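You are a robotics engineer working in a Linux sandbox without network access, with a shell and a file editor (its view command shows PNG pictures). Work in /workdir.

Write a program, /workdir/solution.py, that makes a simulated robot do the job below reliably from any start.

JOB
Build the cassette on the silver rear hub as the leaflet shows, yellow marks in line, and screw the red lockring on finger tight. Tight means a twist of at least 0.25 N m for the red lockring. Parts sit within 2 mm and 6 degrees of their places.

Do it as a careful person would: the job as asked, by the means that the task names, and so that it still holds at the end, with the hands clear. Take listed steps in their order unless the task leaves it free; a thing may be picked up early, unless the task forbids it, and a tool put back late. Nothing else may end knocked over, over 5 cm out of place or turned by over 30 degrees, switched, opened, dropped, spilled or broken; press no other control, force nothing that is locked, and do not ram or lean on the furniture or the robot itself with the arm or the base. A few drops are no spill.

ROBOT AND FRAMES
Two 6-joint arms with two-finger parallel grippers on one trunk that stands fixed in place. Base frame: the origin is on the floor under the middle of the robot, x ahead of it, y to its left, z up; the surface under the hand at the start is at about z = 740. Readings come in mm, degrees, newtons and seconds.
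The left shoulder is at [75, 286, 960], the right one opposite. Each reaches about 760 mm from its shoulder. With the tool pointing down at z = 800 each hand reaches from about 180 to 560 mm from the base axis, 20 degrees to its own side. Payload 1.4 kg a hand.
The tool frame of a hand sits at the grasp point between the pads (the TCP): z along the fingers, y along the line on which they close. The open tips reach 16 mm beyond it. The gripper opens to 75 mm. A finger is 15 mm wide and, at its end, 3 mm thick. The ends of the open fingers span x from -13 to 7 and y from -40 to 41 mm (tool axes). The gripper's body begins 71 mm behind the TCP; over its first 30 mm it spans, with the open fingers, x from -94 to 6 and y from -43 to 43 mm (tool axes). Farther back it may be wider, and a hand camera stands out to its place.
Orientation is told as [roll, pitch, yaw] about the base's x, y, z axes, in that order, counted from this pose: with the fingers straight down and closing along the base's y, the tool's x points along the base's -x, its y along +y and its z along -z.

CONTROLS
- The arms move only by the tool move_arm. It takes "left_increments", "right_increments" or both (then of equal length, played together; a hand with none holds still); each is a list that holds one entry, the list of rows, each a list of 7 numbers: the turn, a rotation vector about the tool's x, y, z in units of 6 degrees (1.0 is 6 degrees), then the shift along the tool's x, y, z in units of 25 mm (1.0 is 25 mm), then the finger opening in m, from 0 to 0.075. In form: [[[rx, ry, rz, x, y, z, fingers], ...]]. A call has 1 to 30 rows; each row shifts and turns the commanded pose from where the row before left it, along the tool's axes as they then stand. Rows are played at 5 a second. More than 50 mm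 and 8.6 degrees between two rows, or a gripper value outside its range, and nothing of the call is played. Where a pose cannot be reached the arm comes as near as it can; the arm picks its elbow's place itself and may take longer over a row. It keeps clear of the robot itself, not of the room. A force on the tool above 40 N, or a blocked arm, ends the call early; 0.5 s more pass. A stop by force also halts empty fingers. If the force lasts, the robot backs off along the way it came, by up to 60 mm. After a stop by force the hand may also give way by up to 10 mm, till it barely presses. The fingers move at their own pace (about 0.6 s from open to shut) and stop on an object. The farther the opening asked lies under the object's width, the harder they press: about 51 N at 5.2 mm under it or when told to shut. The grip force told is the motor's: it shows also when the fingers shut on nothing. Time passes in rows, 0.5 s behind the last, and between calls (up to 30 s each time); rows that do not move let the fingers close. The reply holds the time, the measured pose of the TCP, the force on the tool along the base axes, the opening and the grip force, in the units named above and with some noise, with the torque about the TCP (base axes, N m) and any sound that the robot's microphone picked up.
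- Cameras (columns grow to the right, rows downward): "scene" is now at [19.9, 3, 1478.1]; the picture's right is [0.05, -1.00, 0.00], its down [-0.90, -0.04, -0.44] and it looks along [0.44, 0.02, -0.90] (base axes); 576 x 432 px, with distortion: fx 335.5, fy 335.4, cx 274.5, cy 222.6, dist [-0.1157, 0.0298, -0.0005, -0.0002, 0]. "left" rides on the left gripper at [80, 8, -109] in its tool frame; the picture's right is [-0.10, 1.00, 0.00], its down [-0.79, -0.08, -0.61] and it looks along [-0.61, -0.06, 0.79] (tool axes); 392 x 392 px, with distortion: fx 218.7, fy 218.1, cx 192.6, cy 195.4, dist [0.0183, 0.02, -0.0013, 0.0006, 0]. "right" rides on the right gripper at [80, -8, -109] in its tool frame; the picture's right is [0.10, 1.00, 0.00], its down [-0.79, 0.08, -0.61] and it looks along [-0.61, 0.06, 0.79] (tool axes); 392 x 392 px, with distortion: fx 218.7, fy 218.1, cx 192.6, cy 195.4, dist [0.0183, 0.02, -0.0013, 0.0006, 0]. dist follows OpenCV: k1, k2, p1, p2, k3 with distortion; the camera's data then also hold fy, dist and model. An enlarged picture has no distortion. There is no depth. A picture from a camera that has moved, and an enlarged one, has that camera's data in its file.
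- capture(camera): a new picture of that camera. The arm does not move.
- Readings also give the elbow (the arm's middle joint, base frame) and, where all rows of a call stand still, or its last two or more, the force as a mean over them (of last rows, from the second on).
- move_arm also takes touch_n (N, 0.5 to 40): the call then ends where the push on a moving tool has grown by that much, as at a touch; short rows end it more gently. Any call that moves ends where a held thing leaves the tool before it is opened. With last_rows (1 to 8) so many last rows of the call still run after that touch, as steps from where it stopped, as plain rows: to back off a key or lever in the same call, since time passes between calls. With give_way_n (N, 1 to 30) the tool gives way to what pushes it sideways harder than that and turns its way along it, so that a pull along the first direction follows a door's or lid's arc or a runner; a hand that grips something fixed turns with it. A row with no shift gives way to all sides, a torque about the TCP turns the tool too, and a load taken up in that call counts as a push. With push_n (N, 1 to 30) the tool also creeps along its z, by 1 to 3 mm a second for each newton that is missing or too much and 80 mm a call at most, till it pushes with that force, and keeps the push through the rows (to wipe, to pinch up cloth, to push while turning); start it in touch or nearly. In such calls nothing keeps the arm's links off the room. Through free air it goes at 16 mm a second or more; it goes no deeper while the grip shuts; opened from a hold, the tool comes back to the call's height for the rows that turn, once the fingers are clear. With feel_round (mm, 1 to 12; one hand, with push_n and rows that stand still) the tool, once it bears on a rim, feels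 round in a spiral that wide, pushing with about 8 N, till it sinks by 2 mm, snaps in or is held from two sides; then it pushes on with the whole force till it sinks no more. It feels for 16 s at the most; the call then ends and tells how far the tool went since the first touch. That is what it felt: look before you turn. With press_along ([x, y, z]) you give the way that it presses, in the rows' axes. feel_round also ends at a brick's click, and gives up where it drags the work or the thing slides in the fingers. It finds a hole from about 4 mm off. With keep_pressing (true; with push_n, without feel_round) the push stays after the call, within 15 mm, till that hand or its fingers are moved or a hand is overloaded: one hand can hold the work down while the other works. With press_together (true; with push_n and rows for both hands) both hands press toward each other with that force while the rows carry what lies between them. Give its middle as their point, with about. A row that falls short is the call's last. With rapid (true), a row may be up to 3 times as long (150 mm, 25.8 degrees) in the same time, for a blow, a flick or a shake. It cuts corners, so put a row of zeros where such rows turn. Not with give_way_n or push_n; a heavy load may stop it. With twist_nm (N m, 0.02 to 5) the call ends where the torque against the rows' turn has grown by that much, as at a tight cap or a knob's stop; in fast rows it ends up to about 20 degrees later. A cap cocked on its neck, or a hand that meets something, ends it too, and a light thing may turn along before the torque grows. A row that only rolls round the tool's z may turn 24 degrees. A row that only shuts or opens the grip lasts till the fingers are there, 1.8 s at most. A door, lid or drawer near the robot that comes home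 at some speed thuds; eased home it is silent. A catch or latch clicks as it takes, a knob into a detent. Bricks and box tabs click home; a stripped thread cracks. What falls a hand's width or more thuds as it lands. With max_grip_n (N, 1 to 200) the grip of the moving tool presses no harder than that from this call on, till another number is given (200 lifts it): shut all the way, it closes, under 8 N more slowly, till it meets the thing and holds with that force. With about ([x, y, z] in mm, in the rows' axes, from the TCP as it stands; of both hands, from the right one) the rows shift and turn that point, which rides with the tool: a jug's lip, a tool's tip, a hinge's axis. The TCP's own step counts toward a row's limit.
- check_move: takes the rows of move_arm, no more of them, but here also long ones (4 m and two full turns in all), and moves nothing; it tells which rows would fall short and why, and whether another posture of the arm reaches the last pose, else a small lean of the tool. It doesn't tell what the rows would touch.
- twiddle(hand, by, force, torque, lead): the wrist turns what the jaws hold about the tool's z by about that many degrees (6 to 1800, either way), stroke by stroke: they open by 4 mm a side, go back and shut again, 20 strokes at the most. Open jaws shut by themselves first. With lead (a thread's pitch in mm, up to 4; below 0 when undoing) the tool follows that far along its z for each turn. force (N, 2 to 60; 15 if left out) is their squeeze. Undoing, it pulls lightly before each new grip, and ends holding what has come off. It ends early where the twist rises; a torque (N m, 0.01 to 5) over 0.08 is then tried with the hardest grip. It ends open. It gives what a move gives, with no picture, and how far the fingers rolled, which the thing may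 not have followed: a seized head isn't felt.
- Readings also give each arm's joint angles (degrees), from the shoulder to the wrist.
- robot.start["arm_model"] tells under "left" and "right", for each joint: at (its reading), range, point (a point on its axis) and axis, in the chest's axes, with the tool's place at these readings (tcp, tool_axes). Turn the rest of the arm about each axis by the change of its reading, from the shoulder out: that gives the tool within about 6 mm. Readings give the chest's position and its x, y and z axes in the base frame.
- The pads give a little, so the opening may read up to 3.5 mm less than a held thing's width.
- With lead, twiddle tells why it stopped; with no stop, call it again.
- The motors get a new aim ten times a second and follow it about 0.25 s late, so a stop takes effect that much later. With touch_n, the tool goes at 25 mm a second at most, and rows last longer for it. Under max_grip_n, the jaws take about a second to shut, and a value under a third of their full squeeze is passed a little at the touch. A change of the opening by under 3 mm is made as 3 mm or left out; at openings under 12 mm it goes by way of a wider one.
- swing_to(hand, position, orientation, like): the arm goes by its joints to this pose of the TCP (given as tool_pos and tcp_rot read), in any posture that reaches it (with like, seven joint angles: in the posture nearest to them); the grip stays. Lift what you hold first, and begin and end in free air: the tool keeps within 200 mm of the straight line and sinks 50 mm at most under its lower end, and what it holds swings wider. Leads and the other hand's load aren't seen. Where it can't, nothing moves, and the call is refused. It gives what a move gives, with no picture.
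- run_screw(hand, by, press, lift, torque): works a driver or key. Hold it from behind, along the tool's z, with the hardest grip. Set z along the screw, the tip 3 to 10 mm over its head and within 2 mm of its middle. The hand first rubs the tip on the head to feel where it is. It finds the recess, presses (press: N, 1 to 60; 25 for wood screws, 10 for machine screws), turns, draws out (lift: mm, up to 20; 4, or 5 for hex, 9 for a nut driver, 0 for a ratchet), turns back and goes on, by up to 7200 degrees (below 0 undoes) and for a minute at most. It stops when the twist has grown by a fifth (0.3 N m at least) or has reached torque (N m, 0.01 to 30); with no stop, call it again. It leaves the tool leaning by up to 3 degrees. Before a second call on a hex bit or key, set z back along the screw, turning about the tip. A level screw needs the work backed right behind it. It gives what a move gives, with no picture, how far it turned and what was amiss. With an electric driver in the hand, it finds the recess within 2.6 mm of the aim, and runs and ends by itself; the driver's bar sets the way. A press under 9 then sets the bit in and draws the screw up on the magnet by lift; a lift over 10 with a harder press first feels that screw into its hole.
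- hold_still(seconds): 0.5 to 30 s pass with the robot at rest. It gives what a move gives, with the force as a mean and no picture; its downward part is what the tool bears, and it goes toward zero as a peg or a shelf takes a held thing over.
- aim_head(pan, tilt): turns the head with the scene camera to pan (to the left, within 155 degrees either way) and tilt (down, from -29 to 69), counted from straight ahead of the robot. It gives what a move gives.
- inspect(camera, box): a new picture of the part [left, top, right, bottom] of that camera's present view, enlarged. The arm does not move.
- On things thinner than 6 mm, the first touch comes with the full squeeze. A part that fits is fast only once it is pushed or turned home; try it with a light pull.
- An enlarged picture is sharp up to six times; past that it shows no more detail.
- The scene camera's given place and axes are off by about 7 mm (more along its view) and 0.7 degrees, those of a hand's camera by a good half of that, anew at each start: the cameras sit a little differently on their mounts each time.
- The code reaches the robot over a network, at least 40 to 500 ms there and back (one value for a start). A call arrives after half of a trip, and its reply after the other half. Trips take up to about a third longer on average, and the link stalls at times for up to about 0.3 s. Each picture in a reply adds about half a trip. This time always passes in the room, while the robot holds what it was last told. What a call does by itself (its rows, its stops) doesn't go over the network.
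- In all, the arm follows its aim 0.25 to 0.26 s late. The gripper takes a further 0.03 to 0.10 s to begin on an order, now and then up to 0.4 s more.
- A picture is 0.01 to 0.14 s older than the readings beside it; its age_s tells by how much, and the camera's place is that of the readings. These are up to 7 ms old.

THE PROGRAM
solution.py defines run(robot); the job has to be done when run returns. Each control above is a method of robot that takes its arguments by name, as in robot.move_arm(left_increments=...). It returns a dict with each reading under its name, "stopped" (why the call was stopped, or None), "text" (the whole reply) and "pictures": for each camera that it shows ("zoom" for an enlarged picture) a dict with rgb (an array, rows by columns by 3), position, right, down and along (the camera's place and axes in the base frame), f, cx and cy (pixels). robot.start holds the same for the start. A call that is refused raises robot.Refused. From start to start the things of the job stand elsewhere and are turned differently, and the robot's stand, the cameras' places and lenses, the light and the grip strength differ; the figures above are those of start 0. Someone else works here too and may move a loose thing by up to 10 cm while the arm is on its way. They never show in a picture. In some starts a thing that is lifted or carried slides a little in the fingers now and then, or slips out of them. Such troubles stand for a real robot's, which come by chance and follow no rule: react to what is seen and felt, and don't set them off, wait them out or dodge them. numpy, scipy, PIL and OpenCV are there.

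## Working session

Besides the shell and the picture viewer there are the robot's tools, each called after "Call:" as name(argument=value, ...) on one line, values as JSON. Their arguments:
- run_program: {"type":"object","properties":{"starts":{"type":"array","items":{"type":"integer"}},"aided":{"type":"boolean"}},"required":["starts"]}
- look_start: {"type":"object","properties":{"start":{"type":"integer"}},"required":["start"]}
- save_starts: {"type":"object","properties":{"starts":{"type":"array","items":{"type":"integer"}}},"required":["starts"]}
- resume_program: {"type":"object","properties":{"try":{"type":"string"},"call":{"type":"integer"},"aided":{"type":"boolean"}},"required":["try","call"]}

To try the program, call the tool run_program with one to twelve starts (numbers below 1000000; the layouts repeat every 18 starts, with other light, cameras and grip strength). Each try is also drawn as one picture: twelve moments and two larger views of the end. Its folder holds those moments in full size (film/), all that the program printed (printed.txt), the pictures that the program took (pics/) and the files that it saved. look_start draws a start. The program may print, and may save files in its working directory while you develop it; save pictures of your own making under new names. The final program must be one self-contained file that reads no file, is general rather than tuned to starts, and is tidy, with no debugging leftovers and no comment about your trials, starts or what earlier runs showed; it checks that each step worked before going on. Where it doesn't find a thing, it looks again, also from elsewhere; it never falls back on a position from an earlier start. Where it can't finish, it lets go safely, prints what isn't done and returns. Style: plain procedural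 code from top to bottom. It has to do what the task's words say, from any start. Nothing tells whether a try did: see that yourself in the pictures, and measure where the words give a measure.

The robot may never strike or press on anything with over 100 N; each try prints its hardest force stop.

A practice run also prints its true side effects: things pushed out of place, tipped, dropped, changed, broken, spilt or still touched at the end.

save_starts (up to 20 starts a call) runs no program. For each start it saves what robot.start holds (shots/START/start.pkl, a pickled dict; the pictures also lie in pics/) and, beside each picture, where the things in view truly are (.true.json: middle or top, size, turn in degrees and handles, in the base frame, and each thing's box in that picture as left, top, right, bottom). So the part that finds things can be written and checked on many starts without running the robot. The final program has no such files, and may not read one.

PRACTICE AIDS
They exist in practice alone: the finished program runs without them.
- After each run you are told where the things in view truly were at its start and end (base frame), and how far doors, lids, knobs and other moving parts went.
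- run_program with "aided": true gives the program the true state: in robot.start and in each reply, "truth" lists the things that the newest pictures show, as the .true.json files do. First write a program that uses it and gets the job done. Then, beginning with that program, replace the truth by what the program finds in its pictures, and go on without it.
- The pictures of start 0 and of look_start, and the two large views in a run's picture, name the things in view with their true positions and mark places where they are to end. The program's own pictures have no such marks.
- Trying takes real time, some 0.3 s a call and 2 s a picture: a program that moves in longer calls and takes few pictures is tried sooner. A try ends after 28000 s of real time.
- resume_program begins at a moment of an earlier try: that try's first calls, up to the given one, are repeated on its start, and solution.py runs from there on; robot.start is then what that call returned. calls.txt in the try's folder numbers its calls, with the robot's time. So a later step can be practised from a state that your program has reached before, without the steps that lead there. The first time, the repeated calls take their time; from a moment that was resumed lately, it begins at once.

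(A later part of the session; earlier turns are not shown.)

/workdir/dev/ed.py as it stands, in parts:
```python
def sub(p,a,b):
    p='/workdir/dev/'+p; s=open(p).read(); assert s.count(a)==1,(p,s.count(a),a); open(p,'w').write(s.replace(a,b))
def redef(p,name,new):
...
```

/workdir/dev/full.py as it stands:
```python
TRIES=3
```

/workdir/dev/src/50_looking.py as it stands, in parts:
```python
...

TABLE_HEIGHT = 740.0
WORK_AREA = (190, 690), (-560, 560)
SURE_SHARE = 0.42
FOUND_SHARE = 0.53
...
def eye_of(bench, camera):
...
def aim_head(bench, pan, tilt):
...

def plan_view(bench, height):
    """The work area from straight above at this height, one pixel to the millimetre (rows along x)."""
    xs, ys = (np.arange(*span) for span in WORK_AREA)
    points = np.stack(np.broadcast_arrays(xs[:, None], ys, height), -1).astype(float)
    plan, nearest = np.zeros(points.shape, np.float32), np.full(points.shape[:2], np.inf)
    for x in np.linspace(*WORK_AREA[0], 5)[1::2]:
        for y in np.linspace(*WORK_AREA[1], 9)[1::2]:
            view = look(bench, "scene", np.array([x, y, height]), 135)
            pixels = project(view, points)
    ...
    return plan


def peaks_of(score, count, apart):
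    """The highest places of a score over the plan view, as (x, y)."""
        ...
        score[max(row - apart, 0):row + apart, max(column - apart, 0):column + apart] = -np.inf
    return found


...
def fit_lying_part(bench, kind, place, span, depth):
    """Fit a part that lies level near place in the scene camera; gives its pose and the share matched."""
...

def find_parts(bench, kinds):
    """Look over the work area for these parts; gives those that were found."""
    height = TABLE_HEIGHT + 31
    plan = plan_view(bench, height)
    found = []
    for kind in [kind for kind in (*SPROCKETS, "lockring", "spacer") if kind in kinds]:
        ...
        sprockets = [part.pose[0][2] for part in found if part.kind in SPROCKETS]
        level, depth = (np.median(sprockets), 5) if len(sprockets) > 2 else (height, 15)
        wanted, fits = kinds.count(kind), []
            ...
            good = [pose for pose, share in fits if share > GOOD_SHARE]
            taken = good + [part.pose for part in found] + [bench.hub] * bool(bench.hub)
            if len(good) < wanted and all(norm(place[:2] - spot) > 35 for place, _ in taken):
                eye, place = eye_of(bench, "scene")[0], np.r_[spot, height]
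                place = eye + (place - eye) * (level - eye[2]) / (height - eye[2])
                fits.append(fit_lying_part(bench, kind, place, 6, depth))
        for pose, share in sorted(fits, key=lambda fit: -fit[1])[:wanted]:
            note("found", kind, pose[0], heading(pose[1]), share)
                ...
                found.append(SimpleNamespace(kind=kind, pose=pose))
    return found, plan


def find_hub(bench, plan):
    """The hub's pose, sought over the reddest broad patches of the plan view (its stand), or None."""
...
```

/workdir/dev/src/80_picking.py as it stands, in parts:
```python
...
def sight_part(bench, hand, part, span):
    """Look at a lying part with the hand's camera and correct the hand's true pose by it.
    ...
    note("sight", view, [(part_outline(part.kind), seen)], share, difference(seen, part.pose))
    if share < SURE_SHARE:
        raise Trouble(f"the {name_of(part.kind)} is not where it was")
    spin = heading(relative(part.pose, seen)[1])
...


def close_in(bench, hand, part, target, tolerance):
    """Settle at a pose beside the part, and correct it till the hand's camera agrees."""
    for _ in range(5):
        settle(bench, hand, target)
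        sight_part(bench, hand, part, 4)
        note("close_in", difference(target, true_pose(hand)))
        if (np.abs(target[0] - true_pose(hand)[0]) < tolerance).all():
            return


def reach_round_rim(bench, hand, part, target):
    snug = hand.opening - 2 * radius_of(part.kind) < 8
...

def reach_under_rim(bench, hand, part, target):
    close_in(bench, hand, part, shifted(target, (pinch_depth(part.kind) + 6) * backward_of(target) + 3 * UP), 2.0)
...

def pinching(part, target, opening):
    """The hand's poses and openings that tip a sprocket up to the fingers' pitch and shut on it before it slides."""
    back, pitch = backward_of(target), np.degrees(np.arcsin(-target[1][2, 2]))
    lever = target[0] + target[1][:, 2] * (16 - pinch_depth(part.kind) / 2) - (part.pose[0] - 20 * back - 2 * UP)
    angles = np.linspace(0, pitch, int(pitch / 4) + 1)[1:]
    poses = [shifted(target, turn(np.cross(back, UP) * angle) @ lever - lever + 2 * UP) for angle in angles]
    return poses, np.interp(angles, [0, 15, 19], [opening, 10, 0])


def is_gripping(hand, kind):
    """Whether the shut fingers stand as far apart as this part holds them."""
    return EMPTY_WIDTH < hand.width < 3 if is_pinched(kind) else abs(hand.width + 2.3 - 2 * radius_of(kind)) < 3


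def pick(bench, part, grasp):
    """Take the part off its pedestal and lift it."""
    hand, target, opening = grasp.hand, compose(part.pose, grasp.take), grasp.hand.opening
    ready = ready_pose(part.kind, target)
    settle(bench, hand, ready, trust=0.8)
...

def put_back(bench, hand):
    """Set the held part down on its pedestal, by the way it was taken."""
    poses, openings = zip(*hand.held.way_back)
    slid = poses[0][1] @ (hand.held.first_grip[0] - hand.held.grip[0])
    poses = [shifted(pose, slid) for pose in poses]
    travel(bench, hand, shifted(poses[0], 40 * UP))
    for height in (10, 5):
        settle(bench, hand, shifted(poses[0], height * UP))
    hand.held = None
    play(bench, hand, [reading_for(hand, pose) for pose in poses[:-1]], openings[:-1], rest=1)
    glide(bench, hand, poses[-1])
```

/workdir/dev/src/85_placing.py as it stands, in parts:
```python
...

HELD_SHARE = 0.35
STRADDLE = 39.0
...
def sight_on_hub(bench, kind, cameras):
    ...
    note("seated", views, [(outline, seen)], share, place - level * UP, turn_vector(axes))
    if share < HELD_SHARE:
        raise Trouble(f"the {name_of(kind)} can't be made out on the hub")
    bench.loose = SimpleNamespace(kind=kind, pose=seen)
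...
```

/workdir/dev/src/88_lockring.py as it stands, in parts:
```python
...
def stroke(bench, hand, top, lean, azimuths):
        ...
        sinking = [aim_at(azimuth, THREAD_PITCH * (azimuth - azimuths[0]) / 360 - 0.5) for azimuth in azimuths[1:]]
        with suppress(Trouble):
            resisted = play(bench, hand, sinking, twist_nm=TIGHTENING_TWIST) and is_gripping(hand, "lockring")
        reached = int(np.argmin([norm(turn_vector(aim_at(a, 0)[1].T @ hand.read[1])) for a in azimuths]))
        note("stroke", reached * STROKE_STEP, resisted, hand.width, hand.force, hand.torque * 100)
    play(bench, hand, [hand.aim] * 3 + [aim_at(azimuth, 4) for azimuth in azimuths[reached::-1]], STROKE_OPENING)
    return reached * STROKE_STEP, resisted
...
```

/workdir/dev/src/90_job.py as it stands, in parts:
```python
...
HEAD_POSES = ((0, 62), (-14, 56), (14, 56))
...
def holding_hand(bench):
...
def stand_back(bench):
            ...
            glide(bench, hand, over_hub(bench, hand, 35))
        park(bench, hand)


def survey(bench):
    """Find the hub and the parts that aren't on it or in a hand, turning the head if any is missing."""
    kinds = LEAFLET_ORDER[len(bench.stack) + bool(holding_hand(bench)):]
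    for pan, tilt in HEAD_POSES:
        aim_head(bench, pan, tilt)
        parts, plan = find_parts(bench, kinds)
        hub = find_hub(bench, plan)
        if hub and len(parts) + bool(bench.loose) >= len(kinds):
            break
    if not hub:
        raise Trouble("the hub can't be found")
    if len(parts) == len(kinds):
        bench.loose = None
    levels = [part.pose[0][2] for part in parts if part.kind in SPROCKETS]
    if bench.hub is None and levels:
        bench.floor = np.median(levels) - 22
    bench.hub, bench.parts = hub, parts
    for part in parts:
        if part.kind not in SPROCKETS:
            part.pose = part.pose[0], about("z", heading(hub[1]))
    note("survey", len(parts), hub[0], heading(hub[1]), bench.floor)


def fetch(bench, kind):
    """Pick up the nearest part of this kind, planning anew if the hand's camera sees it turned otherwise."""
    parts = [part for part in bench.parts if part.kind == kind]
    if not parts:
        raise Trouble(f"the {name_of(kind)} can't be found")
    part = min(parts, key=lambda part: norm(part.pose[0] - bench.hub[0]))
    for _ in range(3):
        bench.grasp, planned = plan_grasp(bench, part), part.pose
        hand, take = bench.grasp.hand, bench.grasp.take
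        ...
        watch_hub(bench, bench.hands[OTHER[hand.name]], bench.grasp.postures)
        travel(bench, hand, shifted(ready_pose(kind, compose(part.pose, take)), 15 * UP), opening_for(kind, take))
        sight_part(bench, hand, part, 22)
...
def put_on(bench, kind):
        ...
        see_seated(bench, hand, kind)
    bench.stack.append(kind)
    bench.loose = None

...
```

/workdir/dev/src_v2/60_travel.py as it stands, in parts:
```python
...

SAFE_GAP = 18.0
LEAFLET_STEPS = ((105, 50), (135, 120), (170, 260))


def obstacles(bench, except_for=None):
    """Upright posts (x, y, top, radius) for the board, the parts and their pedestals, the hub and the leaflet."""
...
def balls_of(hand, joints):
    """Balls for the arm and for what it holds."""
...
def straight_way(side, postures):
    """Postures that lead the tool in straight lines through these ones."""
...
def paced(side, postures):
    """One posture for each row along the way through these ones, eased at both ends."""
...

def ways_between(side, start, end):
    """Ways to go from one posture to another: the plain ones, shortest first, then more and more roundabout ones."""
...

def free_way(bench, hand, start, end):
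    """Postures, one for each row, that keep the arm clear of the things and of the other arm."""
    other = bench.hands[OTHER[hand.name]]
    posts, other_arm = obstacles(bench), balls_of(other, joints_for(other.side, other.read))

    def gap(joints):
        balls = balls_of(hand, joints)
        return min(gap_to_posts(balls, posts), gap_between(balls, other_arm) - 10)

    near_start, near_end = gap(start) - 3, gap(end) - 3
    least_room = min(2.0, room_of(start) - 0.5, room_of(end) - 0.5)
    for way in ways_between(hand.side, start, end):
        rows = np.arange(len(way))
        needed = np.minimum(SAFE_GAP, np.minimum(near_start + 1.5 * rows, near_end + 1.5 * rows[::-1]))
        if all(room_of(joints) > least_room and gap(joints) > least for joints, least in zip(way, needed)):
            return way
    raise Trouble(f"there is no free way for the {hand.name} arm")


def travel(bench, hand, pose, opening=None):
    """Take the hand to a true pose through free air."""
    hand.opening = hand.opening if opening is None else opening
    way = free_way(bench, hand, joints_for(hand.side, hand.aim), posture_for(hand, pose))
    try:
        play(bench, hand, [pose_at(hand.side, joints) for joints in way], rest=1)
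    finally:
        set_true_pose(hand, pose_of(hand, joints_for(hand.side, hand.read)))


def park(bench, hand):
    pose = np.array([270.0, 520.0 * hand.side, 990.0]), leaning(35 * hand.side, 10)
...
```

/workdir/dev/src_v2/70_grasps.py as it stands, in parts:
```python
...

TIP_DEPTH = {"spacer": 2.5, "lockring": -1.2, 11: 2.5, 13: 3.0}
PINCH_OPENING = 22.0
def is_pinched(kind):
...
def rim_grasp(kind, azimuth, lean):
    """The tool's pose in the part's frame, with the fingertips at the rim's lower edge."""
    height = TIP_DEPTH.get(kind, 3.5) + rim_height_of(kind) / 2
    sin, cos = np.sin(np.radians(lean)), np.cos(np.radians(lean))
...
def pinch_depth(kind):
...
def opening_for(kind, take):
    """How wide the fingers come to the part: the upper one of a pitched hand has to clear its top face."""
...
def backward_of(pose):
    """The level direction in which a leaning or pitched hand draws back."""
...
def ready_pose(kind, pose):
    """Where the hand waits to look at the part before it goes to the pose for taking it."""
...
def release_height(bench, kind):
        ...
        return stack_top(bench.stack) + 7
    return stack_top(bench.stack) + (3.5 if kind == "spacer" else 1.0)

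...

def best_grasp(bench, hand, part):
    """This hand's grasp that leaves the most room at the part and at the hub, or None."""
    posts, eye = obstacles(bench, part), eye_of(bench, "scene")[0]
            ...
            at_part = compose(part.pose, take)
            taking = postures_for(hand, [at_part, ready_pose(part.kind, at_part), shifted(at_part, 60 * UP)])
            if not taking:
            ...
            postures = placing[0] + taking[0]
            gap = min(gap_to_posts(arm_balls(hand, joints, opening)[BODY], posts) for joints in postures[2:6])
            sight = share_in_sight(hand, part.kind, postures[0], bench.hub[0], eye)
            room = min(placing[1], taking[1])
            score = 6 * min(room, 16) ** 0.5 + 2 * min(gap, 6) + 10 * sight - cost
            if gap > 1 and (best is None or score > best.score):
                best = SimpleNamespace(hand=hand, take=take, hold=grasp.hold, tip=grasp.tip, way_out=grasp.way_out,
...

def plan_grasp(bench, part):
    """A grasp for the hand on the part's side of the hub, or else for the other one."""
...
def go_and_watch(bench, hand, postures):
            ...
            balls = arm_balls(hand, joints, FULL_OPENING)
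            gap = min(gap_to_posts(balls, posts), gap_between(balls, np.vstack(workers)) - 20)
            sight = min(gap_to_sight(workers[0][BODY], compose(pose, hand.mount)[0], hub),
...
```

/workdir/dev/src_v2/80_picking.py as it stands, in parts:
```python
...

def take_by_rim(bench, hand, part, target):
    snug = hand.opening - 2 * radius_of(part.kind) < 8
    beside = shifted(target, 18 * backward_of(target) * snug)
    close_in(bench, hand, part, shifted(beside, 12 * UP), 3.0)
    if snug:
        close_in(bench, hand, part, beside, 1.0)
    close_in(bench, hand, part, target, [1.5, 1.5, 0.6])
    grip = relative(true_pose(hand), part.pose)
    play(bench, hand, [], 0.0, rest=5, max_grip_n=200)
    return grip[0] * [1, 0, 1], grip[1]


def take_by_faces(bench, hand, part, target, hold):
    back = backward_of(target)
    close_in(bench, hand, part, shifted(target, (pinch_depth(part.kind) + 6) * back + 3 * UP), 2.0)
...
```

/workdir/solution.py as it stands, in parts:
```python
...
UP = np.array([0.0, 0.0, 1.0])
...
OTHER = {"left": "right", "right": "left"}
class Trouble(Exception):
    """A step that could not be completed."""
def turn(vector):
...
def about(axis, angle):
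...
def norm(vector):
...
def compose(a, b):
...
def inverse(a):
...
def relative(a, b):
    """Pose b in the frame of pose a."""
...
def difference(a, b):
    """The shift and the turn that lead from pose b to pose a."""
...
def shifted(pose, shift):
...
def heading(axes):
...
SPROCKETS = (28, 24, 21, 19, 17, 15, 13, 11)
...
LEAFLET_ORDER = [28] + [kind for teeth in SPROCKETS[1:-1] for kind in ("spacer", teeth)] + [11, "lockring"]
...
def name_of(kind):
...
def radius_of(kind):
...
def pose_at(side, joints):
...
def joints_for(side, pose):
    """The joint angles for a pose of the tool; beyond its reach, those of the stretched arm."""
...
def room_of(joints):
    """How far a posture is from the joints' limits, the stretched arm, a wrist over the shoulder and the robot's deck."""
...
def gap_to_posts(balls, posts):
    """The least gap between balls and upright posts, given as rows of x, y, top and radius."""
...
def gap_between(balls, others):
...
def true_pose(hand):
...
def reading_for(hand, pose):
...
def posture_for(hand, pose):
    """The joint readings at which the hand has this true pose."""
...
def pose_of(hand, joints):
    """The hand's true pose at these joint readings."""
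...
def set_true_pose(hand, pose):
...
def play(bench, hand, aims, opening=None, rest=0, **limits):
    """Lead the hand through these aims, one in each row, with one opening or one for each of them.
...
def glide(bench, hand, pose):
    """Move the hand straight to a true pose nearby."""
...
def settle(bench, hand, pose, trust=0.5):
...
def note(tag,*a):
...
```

View /workdir/pics/a.png

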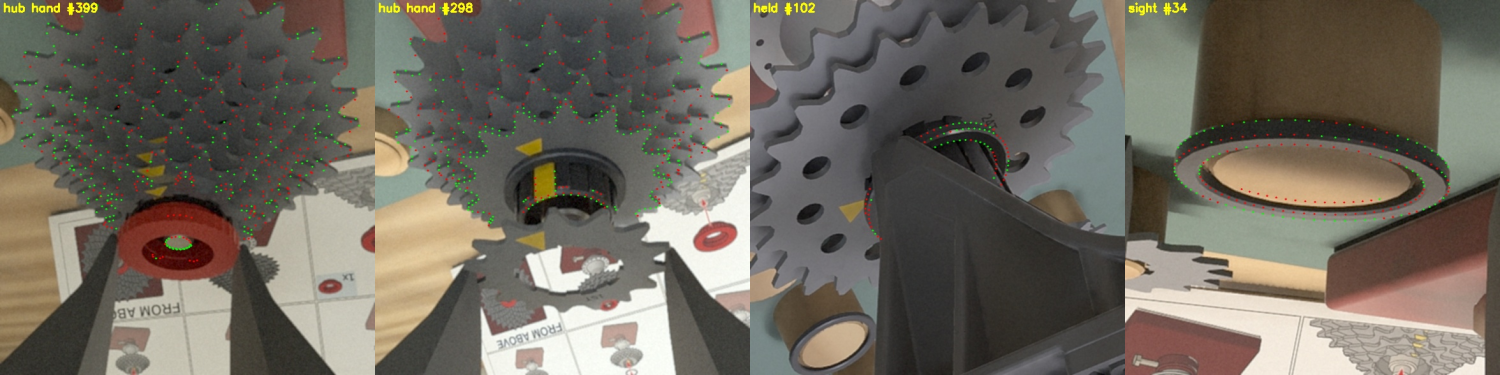

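```bash
cd /workdir; cat > /tmp/p5.py <<'E'
import sys,re; sys.path.insert(0,'/workdir/dev')
from ed import sub,redef
P='src/80_picking.py'; Q='src/85_placing.py'; J='src/90_job.py'; K='src/88_lockring.py'; L='src/50_looking.py'; T='src/60_travel.py'; G='src/70_grasps.py'
redef(T,'ways_between','''
def raised(side, joints, lift):
    return joints_for(side, shifted(pose_at(side, joints), max(lift, 0) * UP))


def plain_ways(side, start, end):
    """Ways from one posture to another, straight or over a higher stop, shortest first."""
    low, high = (pose_at(side, joints)[0][2] for joints in (start, end))
    stops = [[]] + [[raised(side, (start + end) / 2, lift)] for lift in (40, 80, 130)]
    for height in TABLE_HEIGHT + np.array([130, 175, 220]):
        up, down = raised(side, start, height - low), raised(side, end, height - high)
        stops += [[up], [down], [up, down]]
    ways = [[start] + way + [end] for way in stops]
    return sorted([paced(side, straight_way(side, way)) for way in ways] + [paced(side, way) for way in ways], key=len)


def roundabout_ways(side, start, end):
    """More and more roundabout ways from one posture to another."""
    random = np.random.default_rng(0)
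    for spread in np.linspace(15, 70, 10):
        ways = [[start, raised(side, start, random.uniform(0, 120)), (start + end) / 2 + random.uniform(-spread, spread, 6),
                 raised(side, end, random.uniform(0, 60)), end] for _ in range(30)]
        yield from sorted((paced(side, way) for way in ways), key=len)
''')
redef(T,'free_way','''
def free_way(bench, hand, start, end):
    """Postures, one for each row, that keep the arm clear of the things and of the other arm.
    Where an end of the way is close to something, the gap has to grow from there, the faster the better."""
    other = bench.hands[OTHER[hand.name]]
    posts, other_arm = obstacles(bench), balls_of(other, joints_for(other.side, other.read))

    def gaps(joints):
        balls = balls_of(hand, joints)
        return np.array([gap_to_posts(balls, posts), gap_between(balls, other_arm) - ARMS_APART + SAFE_GAP])

    near_start, near_end = gaps(start) - 3, gaps(end) - 3
    least_room = min(2.0, room_of(start) - 0.5, room_of(end) - 0.5)
    plain = plain_ways(hand.side, start, end)
    for growth, ways in ((3.5, plain), (2.0, plain), (1.5, roundabout_ways(hand.side, start, end)), (0.3, plain)):
        for way in ways:
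            grown = growth * np.arange(len(way))[:, None]
            needed = np.minimum(SAFE_GAP, np.minimum(near_start + grown, near_end + grown[::-1]))
            if all(room_of(joints) > least_room and (gaps(joints) > least).all() for joints, least in zip(way, needed)):
                return way
    raise Trouble(f"there is no free way for the {hand.name} arm")
''')
redef(T,'travel','''
def travel(bench, hand, pose, opening=None):
    """Take the hand to a true pose through free air. The fingers open wider only once it is there."""
    opening = hand.opening if opening is None else opening
    hand.opening = min(hand.opening, opening)
    way = [pose_at(hand.side, joints) for joints in free_way(bench, hand, joints_for(hand.side, hand.aim), posture_for(hand, pose))]
    try:
        play(bench, hand, way + way[-1:] * 2, [hand.opening] * len(way) + [opening] * 2)
    finally:
        set_true_pose(hand, pose_of(hand, joints_for(hand.side, hand.read)))
''')
sub(T,"SAFE_GAP = 18.0\n","SAFE_GAP = 18.0\nARMS_APART = 78.0\n")
sub(G,"gap_between(balls, np.vstack(workers)) - 20)","gap_between(balls, np.vstack(workers)) - ARMS_APART + 25)")
sub(G,'11: 2.5, 13: 3.0}','11: 2.5, 13: 3.3, 15: 4.5, 17: 5.0}')
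sub(G,'TIP_DEPTH.get(kind, 3.5)','TIP_DEPTH[kind]')
sub(G,'(3.5 if kind == "spacer" else 1.0)','(3.5 if kind == "spacer" else max(1.0, TIP_DEPTH[kind] - 2.5))')
redef(G,'ready_pose','''
def way_in(kind, pose):
    """Where the hand waits to look at the part, and its last stop before the pose for taking it."""
    back = backward_of(pose)
    if is_pinched(kind):
        return shifted(pose, 22 * UP + 32 * back), shifted(pose, 3 * UP + (pinch_depth(kind) + 6) * back)
    return shifted(pose, 35 * UP), shifted(pose, 12 * UP)
''')
sub(G,"[at_part, ready_pose(part.kind, at_part), shifted(at_part, 60 * UP)]","[at_part, *way_in(part.kind, at_part), shifted(at_part, 60 * UP)]")
sub(G,"postures[2:6]","postures[2:7]")
sub(J,"ready_pose(kind, compose(part.pose, take))","way_in(kind, compose(part.pose, take))[0]")
redef(P,'close_in','''
def close_in(bench, hand, part, target, tolerance):
    """Settle at a pose beside the part, and correct it till the hand's camera agrees."""
    for attempt in range(14):
        settle(bench, hand, target)
        sight_part(bench, hand, part, 4)
        note("close_in", difference(target, true_pose(hand)))
        if (np.abs(target[0] - true_pose(hand)[0]) < np.multiply(tolerance, 1 + attempt / 20)).all():
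            return
    raise Trouble(f"the {hand.name} hand doesn't come to rest at the {name_of(part.kind)}")
''')
redef(P,'reach_round_rim','''
def take_by_rim(bench, hand, part, target):
    """Shut the fingers on the part's rim, coming in level if it barely fits between them. Gives its pose in the hand."""
    if hand.opening - 2 * radius_of(part.kind) < 8:
        beside = shifted(target, 18 * backward_of(target))
        close_in(bench, hand, part, shifted(beside, 12 * UP), 3.0)
        close_in(bench, hand, part, beside, 1.2)
    else:
        close_in(bench, hand, part, way_in(part.kind, target)[1], 3.0)
    close_in(bench, hand, part, target, [1.5, 1.5, 0.7])
    place, axes = relative(true_pose(hand), part.pose)
    play(bench, hand, [], 0.0, rest=5, max_grip_n=200)
    return place * [1, 0, 1], axes
''')
redef(P,'reach_under_rim','')
redef(P,'pinching','''
def pinching(part, target, opening):
    """The hand's poses and openings that tip a sprocket up to the fingers' pitch and shut on it before it slides."""
    back, pitch = backward_of(target), np.degrees(np.arcsin(-target[1][2, 2]))
    lever = target[0] + target[1][:, 2] * (16 - pinch_depth(part.kind) / 2) - (part.pose[0] - 20 * back - 2 * UP)
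    angles = np.linspace(0, pitch, int(pitch / 4) + 1)
    poses = [shifted(target, turn(np.cross(back, UP) * angle) @ lever - lever + 2 * UP) for angle in angles]
    return poses, np.interp(angles, [0, 15, 19], [opening, 10, 0])


def take_by_faces(bench, hand, part, target):
    close_in(bench, hand, part, way_in(part.kind, target)[1], 2.0)
    close_in(bench, hand, part, shifted(target, UP), 1.5)
    poses, openings = pinching(part, target, hand.opening)
    play(bench, hand, [reading_for(hand, pose) for pose in poses], openings, rest=4, max_grip_n=200)
''')
redef(P,'pick','''
def back_off(bench, hand, part, target):
    """Open the fingers and draw them away from a part on its pedestal, by the way they came."""
    opening = opening_for(part.kind, relative(part.pose, target))
    if is_pinched(part.kind) and hand.opening == 0:
        poses, openings = pinching(part, target, opening)
        play(bench, hand, [reading_for(hand, pose) for pose in poses[::-1]], openings[::-1])
    play(bench, hand, [], opening, rest=3)
    for pose in way_in(part.kind, target)[::-1]:
        if norm(pose[0] - target[0]) > norm(true_pose(hand)[0] - target[0]):
            glide(bench, hand, pose)


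def pick(bench, part, grasp):
    """Take the part off its pedestal and lift it."""
    hand, target, grip = grasp.hand, compose(part.pose, grasp.take), inverse(grasp.hold)
    try:
        settle(bench, hand, way_in(part.kind, target)[0], trust=0.8)
        sight_part(bench, hand, part, 6)
        if is_pinched(part.kind):
            take_by_faces(bench, hand, part, target)
        else:
            grip = take_by_rim(bench, hand, part, target)
        note("gripped", hand.width)
        if not is_gripping(hand, part.kind):
            raise Trouble(f"the fingers missed the {name_of(part.kind)}")
    except Trouble:
        back_off(bench, hand, part, target)
        raise
    hand.held = SimpleNamespace(kind=part.kind, grip=grip, grasp=grasp, part=part, target=target, first_grip=grip)
    bench.parts = [other for other in bench.parts if other is not part]
    bench.posts.append((*part.pose[0][:2], bench.floor + 25, 21.5))
    play(bench, hand, [shifted(hand.aim, lift * UP) for lift in (3, 7, 12, 20, 30, 40)], rest=1)
    note("picked", hand.width, hand.force)
    if not is_gripping(hand, part.kind):
        raise Trouble(f"the {name_of(part.kind)} slipped out of the fingers")
''')
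redef(P,'put_back','''
def put_back(bench, hand):
    """Set the held part down on its pedestal."""
    held = hand.held
    target = shifted(held.target, held.target[1] @ (held.first_grip[0] - held.grip[0]))
    lifted = pinching(held.part, target, 0)[0][-1] if is_pinched(held.kind) else target
    travel(bench, hand, shifted(lifted, 40 * UP))
    for height in (10, 5):
        settle(bench, hand, shifted(lifted, height * UP))
    glide(bench, hand, lifted)
    hand.held = None
    back_off(bench, hand, held.part, target)
''')
# finding
sub(L,'''def find_parts(bench, kinds):
    """Look over the work area for these parts; gives those that were found."""
    height = TABLE_HEIGHT + 31
    plan = plan_view(bench, height)
    found = []''','''def find_parts(bench, plan, kinds):
    """Look for these parts at the likeliest places of the plan view; gives those that were found."""
    found = []''')
sub(L,'''(np.median(sprockets), 5) if len(sprockets) > 2 else (height, 15)''','''(np.median(sprockets), 5) if len(sprockets) > 2 else (PLAN_HEIGHT, 15)''')
sub(L,'''            taken = good + [part.pose for part in found] + [bench.hub] * bool(bench.hub)
            if len(good) < wanted and all(norm(place[:2] - spot) > 35 for place, _ in taken):
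                eye, place = eye_of(bench, "scene")[0], np.r_[spot, height]
                place = eye + (place - eye) * (level - eye[2]) / (height - eye[2])
                fits.append(fit_lying_part(bench, kind, place, 6, depth))
''','''            taken = any(norm(place[:2] - spot) < 35 for place, _ in good + [part.pose for part in found])
            on_hub = norm(at_height(bench, spot, bench.hub[0][2] - 30)[:2] - bench.hub[0][:2]) < 65
            if len(good) < wanted and not taken and not on_hub:
                fits.append(fit_lying_part(bench, kind, at_height(bench, spot, level), 13, depth))
''')
sub(L,"    return found, plan\n","    return found\n")
sub(L,"def plan_view(bench, height):\n    \"\"\"The work area from straight above at this height,","def plan_view(bench):\n    \"\"\"The work area from straight above at the parts' height,")
sub(L,"ys, height), -1)","ys, PLAN_HEIGHT), -1)")
sub(L,"np.array([x, y, height]), 135)","np.array([x, y, PLAN_HEIGHT]), 135)")
sub(L,"TABLE_HEIGHT = 740.0\n","TABLE_HEIGHT = 740.0\nPLAN_HEIGHT = TABLE_HEIGHT + 31\n")
sub(L,"def peaks_of(",'''def at_height(bench, spot, height):
    """Where a thing that shows at this spot of the plan view is, if it lies at that height."""
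    eye = eye_of(bench, "scene")[0]
    return eye + (np.r_[spot, PLAN_HEIGHT] - eye) * (height - eye[2]) / (PLAN_HEIGHT - eye[2])


def peaks_of(''')
redef(J,'survey','''
def survey(bench):
    """Find the hub and the parts that aren't on it or in a hand, turning the head if any is missing."""
    kinds, parts = LEAFLET_ORDER[len(bench.stack) + bool(holding_hand(bench)):], None
    for pan, tilt in HEAD_POSES:
        aim_head(bench, pan, tilt)
        plan = plan_view(bench)
        hub = find_hub(bench, plan)
        if hub:
            bench.hub = hub
            parts = find_parts(bench, plan, kinds)
            if len(parts) + bool(bench.loose) >= len(kinds):
                break
    if parts is None:
        raise Trouble("the hub can't be found")
    if len(parts) == len(kinds):
        bench.loose = None
    levels = [part.pose[0][2] for part in parts if part.kind in SPROCKETS]
    if not bench.stack and levels:
        bench.floor = np.median(levels) - 22
    bench.parts = parts
    for part in parts:
        if part.kind not in SPROCKETS:
            part.pose = part.pose[0], about("z", heading(bench.hub[1]))
    note("survey", len(parts), bench.hub[0], heading(bench.hub[1]), bench.floor)
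''')
sub(Q,'''    if share < SURE_SHARE:
        raise Trouble(f"the {hand.name} hand's camera can't''','''    if share < HELD_SHARE:
        raise Trouble(f"the {hand.name} hand's camera can't''')
sub(Q,"HELD_SHARE = 0.35","HELD_SHARE = 0.33")
sub(J,'''        park(bench, hand)
''','''        with suppress(Trouble):
            park(bench, hand)
    for hand in bench.hands.values():
        park(bench, hand)
''')
E
python3 /tmp/p5.py; dev/mk.sh dev/full.py; python3 dev/lint.py solution.py; cat dev/plans.py; grep -n "ready_pose\|ways_between" dev/src/* dev/fake.py
```

```text
unused local finger_outline {'eye'}
unused local pick {None}
unused local note {'w'}
UNDEFINED restore {'STATE'}
unused ['restore', 'run', 'snap', 'time', 'turned']
exec(open('dev/dv.py').read()); exec(open('dev/fake.py').read())
def travel(b,h,p,o=None): h.read=h.aim=p
for hub in [HUBS[int(a)] for a in sys.argv[1:]]:
    b=fake(hub); out=[]; t=time.time()
    for kind in LEAFLET_ORDER:
        part=min((p for p in b.parts if p.kind==kind),key=lambda p:norm(p.pose[0]-b.hub[0]))
        try:
            g=plan_grasp(b,part); z=(b.hub[1]@g.hold[1])[:,2]
            s=f'{str(kind)[:2]}{g.hand.name[0]} {bearing(z):.0f}/{np.degrees(np.arccos(-(g.take[1])[2,2])):.0f}{"t"*(tilt_of(g.tip)>1)} r{g.info[0]:.0f} g{g.info[1]:.0f} s{g.info[2]:.1f}'
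            try: go_and_watch(b,b.hands[OTHER[g.hand.name]],g.postures)
            except Trouble: s+=' NOWATCH'
        except Trouble: s=f'{kind} NONE'
        if kind!='spacer' or len(b.stack) in(1,11) or 'NO' in s: out.append(s)
        b.parts=[p for p in b.parts if p is not part]; b.posts.append((*part.pose[0][:2],b.floor+25,21.5)); b.stack.append(kind)
    print(hub,round(time.time()-t),' | '.join(out),flush=True)
```

```bash
cd /workdir; grep -n "HUBS" dev/fake.py | head -2; (python3 dev/plans.py 0 2 4 6 8 10 > /tmp/pa.txt &  python3 dev/plans.py 1 3 5 7 9 > /tmp/pb.txt; wait); cat /tmp/pa.txt /tmp/pb.txt | cut -c1-330
```

```text
2:HUBS=[(435,-5),(485,-5),(435,-55),(485,95),(435,45),(535,-55),(485,-55),(535,45),(535,-5),(485,-105),(435,95)]
(435, -5) 10 28l -80/68t r13 g8 s0.9 | spr 30/15 r16 g22 s0.6 | 24l -85/50t r14 g7 s0.8 | 21l -95/56t r3 g7 s0.9 | 19l -85/68t r12 g8 s0.9 | 17r 30/15 r16 g25 s0.5 | 15l -30/20 r16 g32 s0.5 | spr 50/15 r15 g40 s0.4 | 13r 30/15 r15 g28 s0.6 | 11r 30/15 r15 g26 s0.6 | lor 30/15 r14 g63 s0.7
(435, -55) 12 28l -85/68t r17 g8 s0.9 | spr 20/10 r18 g14 s0.7 | 24l -85/50t r12 g7 s0.8 | 21l -95/38 r5 g7 s0.9 | 19l -85/68t r18 g8 s0.9 | 17r 20/10 r18 g17 s0.6 | 15l -50/25 r19 g52 s0.4 | spr 40/10 r17 g39 s0.4 | 13r 20/10 r17 g21 s0.7 | 11r 20/10 r16 g22 s0.8 | lor 20/10 r15 g67 s0.7
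(435, 45) 9 28l -75/62t r11 g16 s0.9 | spr 30/25 r21 g34 s0.5 | 24l -80/50t r11 g6 s0.9 | 21l -85/38 r5 g16 s0.9 | 19l -80/68t r10 g7 s0.8 | 17r 30/25 r21 g37 s0.5 | 15l -20/10 r16 g38 s0.6 | spr 60/25 r20 g42 s0.3 | 13r 30/25 r20 g45 s0.5 | 11r 30/25 r20 g45 s0.5 | lor 30/25 r19 g43 s0.5
(485, -55) 13 28l -85/68 r14 g8 s0.9 | spr 20/20 r20 g30 s0.6 | 24l -80/50t r18 g6 s0.9 | 21l -90/68 r11 g8 s0.9 | 19l -85/68 r16 g8 s0.9 | 17r 20/20 r20 g31 s0.5 | 15l -30/35 r22 g50 s0.4 | spr 20/20 r19 g40 s0.6 | 13r 20/20 r19 g37 s0.6 | 11r 20/20 r18 g40 s0.6 | lor 20/20 r17 g66 s0.6
(535, -5) 14 28l -75/68t r15 g8 s0.9 | spr 20/35 r20 g35 s0.4 | 24l 15/50 r14 g11 s0.9 | 21l -80/68 r15 g8 s0.9 | 19l -80/68 r15 g7 s0.8 | 17r 20/35 r20 g33 s0.4 | 15l -30/35 r19 g50 s0.4 | spr 20/35 r19 g54 s0.4 | 13r 20/35 r19 g52 s0.4 | 11r 20/35 r19 g39 s0.4 | lor 20/35 r18 g61 s0.4
(435, 95) 7 28l -70/62t r9 g16 s0.9 | spr 40/30 r18 g34 s0.4 | 24l -70/50t r9 g11 s0.9 | 21l -80/38 r3 g13 s0.8 | 19l -70/50t r12 g10 s0.9 | 17r 50/30 r18 g41 s0.4 | 15l -10/5 r13 g30 s0.8 | spr 60/30 r16 g36 s0.2 | 13r 40/30 r17 g52 s0.4 | 11r 50/30 r16 g49 s0.4 | lor 40/30 r15 g50 s0.4
(485, -5) 11 28l -75/68t r18 g8 s0.9 | spr 30/25 r19 g34 s0.5 | 24l -70/50t r12 g11 s0.9 | 21l -80/68 r16 g8 s0.8 | 19l -80/68 r16 g7 s0.8 | 17r 30/25 r19 g37 s0.4 | 15l -30/25 r16 g52 s0.5 | spr 30/25 r18 g41 s0.5 | 13r 30/25 r18 g45 s0.5 | 11r 30/25 r17 g45 s0.5 | lor 30/25 r16 g65 s0.5
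(485, 95) 8 28l -65/68t r11 g8 s0.9 | spr 40/35 r13 g35 s0.3 | 24l -65/50t r12 g12 s0.9 | 21l -70/68 r8 g8 s0.9 | 19l -70/50t r11 g10 s0.9 | 17r 40/40 r22 g19 s0.3 | 15l -20/15 r18 g49 s0.6 | spr 40/35 r12 g42 s0.3 | 13r 30/40 r20 g47 s0.3 | 11r 30/40 r20 g27 s0.3 | lor 30/40 r19 g49 s0.2
(535, -55) 18 28l -80/68 r18 g8 s0.9 | spr 20/30 r21 g34 s0.5 | 24l 5/50 r19 g10 s0.9 | 21l -80/68 r20 g8 s0.9 | 19l -85/68 r15 g8 s0.9 | 17r 20/30 r21 g43 s0.4 | 15l -40/40 r17 g45 s0.3 | spr 20/30 r20 g55 s0.5 | 13r 20/30 r20 g55 s0.4 | 11r 20/30 r20 g50 s0.5 | lor 20/30 r19 g64 s0.5
(535, 45) 12 28l -65/68t r16 g8 s0.9 | spr 20/40 r18 g32 s0.3 | 24l 15/50t r17 g11 s0.9 | 21l -70/68t r17 g8 s0.9 | 19l -75/50 r14 g10 s0.8 | 17r 30/40 r20 g18 s0.4 | 15l -30/30 r20 g51 s0.4 | spr 20/40 r17 g49 s0.3 | 13r 20/40 r17 g43 s0.4 | 11r 20/40 r16 g27 s0.4 | lor 20/40 r16 g49 s0.3
(485, -105) 14 28l -85/68 r16 g8 s0.9 | spr 10/15 r20 g25 s0.7 | 24l -70/50t r14 g11 s0.9 | 21l -90/68 r17 g8 s0.9 | 19l -90/68 r17 g5 s0.9 | 17r -0/10 r11 g19 s0.8 | 15l -40/40 r20 g45 s0.3 | spr 10/15 r19 g47 s0.7 | 13r 10/15 r19 g31 s0.7 | 11r 10/15 r18 g31 s0.7 | lor 10/15 r17 g67 s0.7
```

```bash
cd /workdir; cat > /tmp/p6.py <<'E'
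import sys,re; sys.path.insert(0,'/workdir/dev')
from ed import sub,redef
J='src/90_job.py'; G='src/70_grasps.py'
sub(G,'''def best_grasp(bench, hand, part):
    """This hand's grasp that leaves the most room at the part and at the hub, or None."""''','''def best_grasp(bench, hand, part, failed):
    """This hand's grasp that leaves the most room at the part and at the hub and is unlike a failed one, or None."""''')
sub(G,'''            score = 6 * min(room, 16) ** 0.5 + 2 * min(gap, 6) + 10 * sight - cost
''','''            again = failed is not None and norm(difference(take, failed.take)[3:]) < 9
            score = 14 * np.log(min(room, 16)) + 2 * min(gap, 6) + 10 * sight - cost - 10 * again
''')
sub(G,"def plan_grasp(bench, part):","def plan_grasp(bench, part, failed=None):")
sub(G,"best_grasp(bench, hand, part)\n","best_grasp(bench, hand, part, failed)\n")
sub(J,'''    part = min(parts, key=lambda part: norm(part.pose[0] - bench.hub[0]))
''','''    part, failed = min(parts, key=lambda part: norm(part.pose[0] - bench.hub[0])), bench.grasp
''')
sub(J,"plan_grasp(bench, part), part.pose","plan_grasp(bench, part, failed), part.pose")
sub(J,"    bench.stack.append(kind)\n    bench.loose = None","    bench.stack.append(kind)\n    bench.grasp = bench.loose = None")
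E
python3 /tmp/p6.py; echo 'TRIES=4' > dev/full.py; dev/mk.sh dev/full.py; python3 dev/lint.py solution.py; python3 dev/plans.py 0 10 | cut -c1-200
```

```text
unused local finger_outline {'eye'}
unused local pick {None}
unused local note {'w'}
UNDEFINED restore {'STATE'}
unused ['restore', 'run', 'snap', 'time', 'turned']
(435, -5) 9 28l -80/68t r13 g8 s0.9 | spr 30/15 r16 g22 s0.6 | 24l -85/50t r14 g7 s0.8 | 21l -90/38 r7 g4 s0.9 | 19l -80/68t r17 g7 s0.9 | 17r 30/15 r16 g25 s0.5 | 15l -30/20 r16 g32 s0.5 | spr 50/15 
(435, 95) 7 28l -70/62t r9 g16 s0.9 | spr 40/30 r18 g34 s0.4 | 24l -70/50t r9 g11 s0.9 | 21l -80/38 r3 g13 s0.8 | 19l -70/50t r12 g10 s0.9 | 17r 50/30 r18 g41 s0.4 | 15l -10/5 r13 g30 s0.8 | spr 60/30
```

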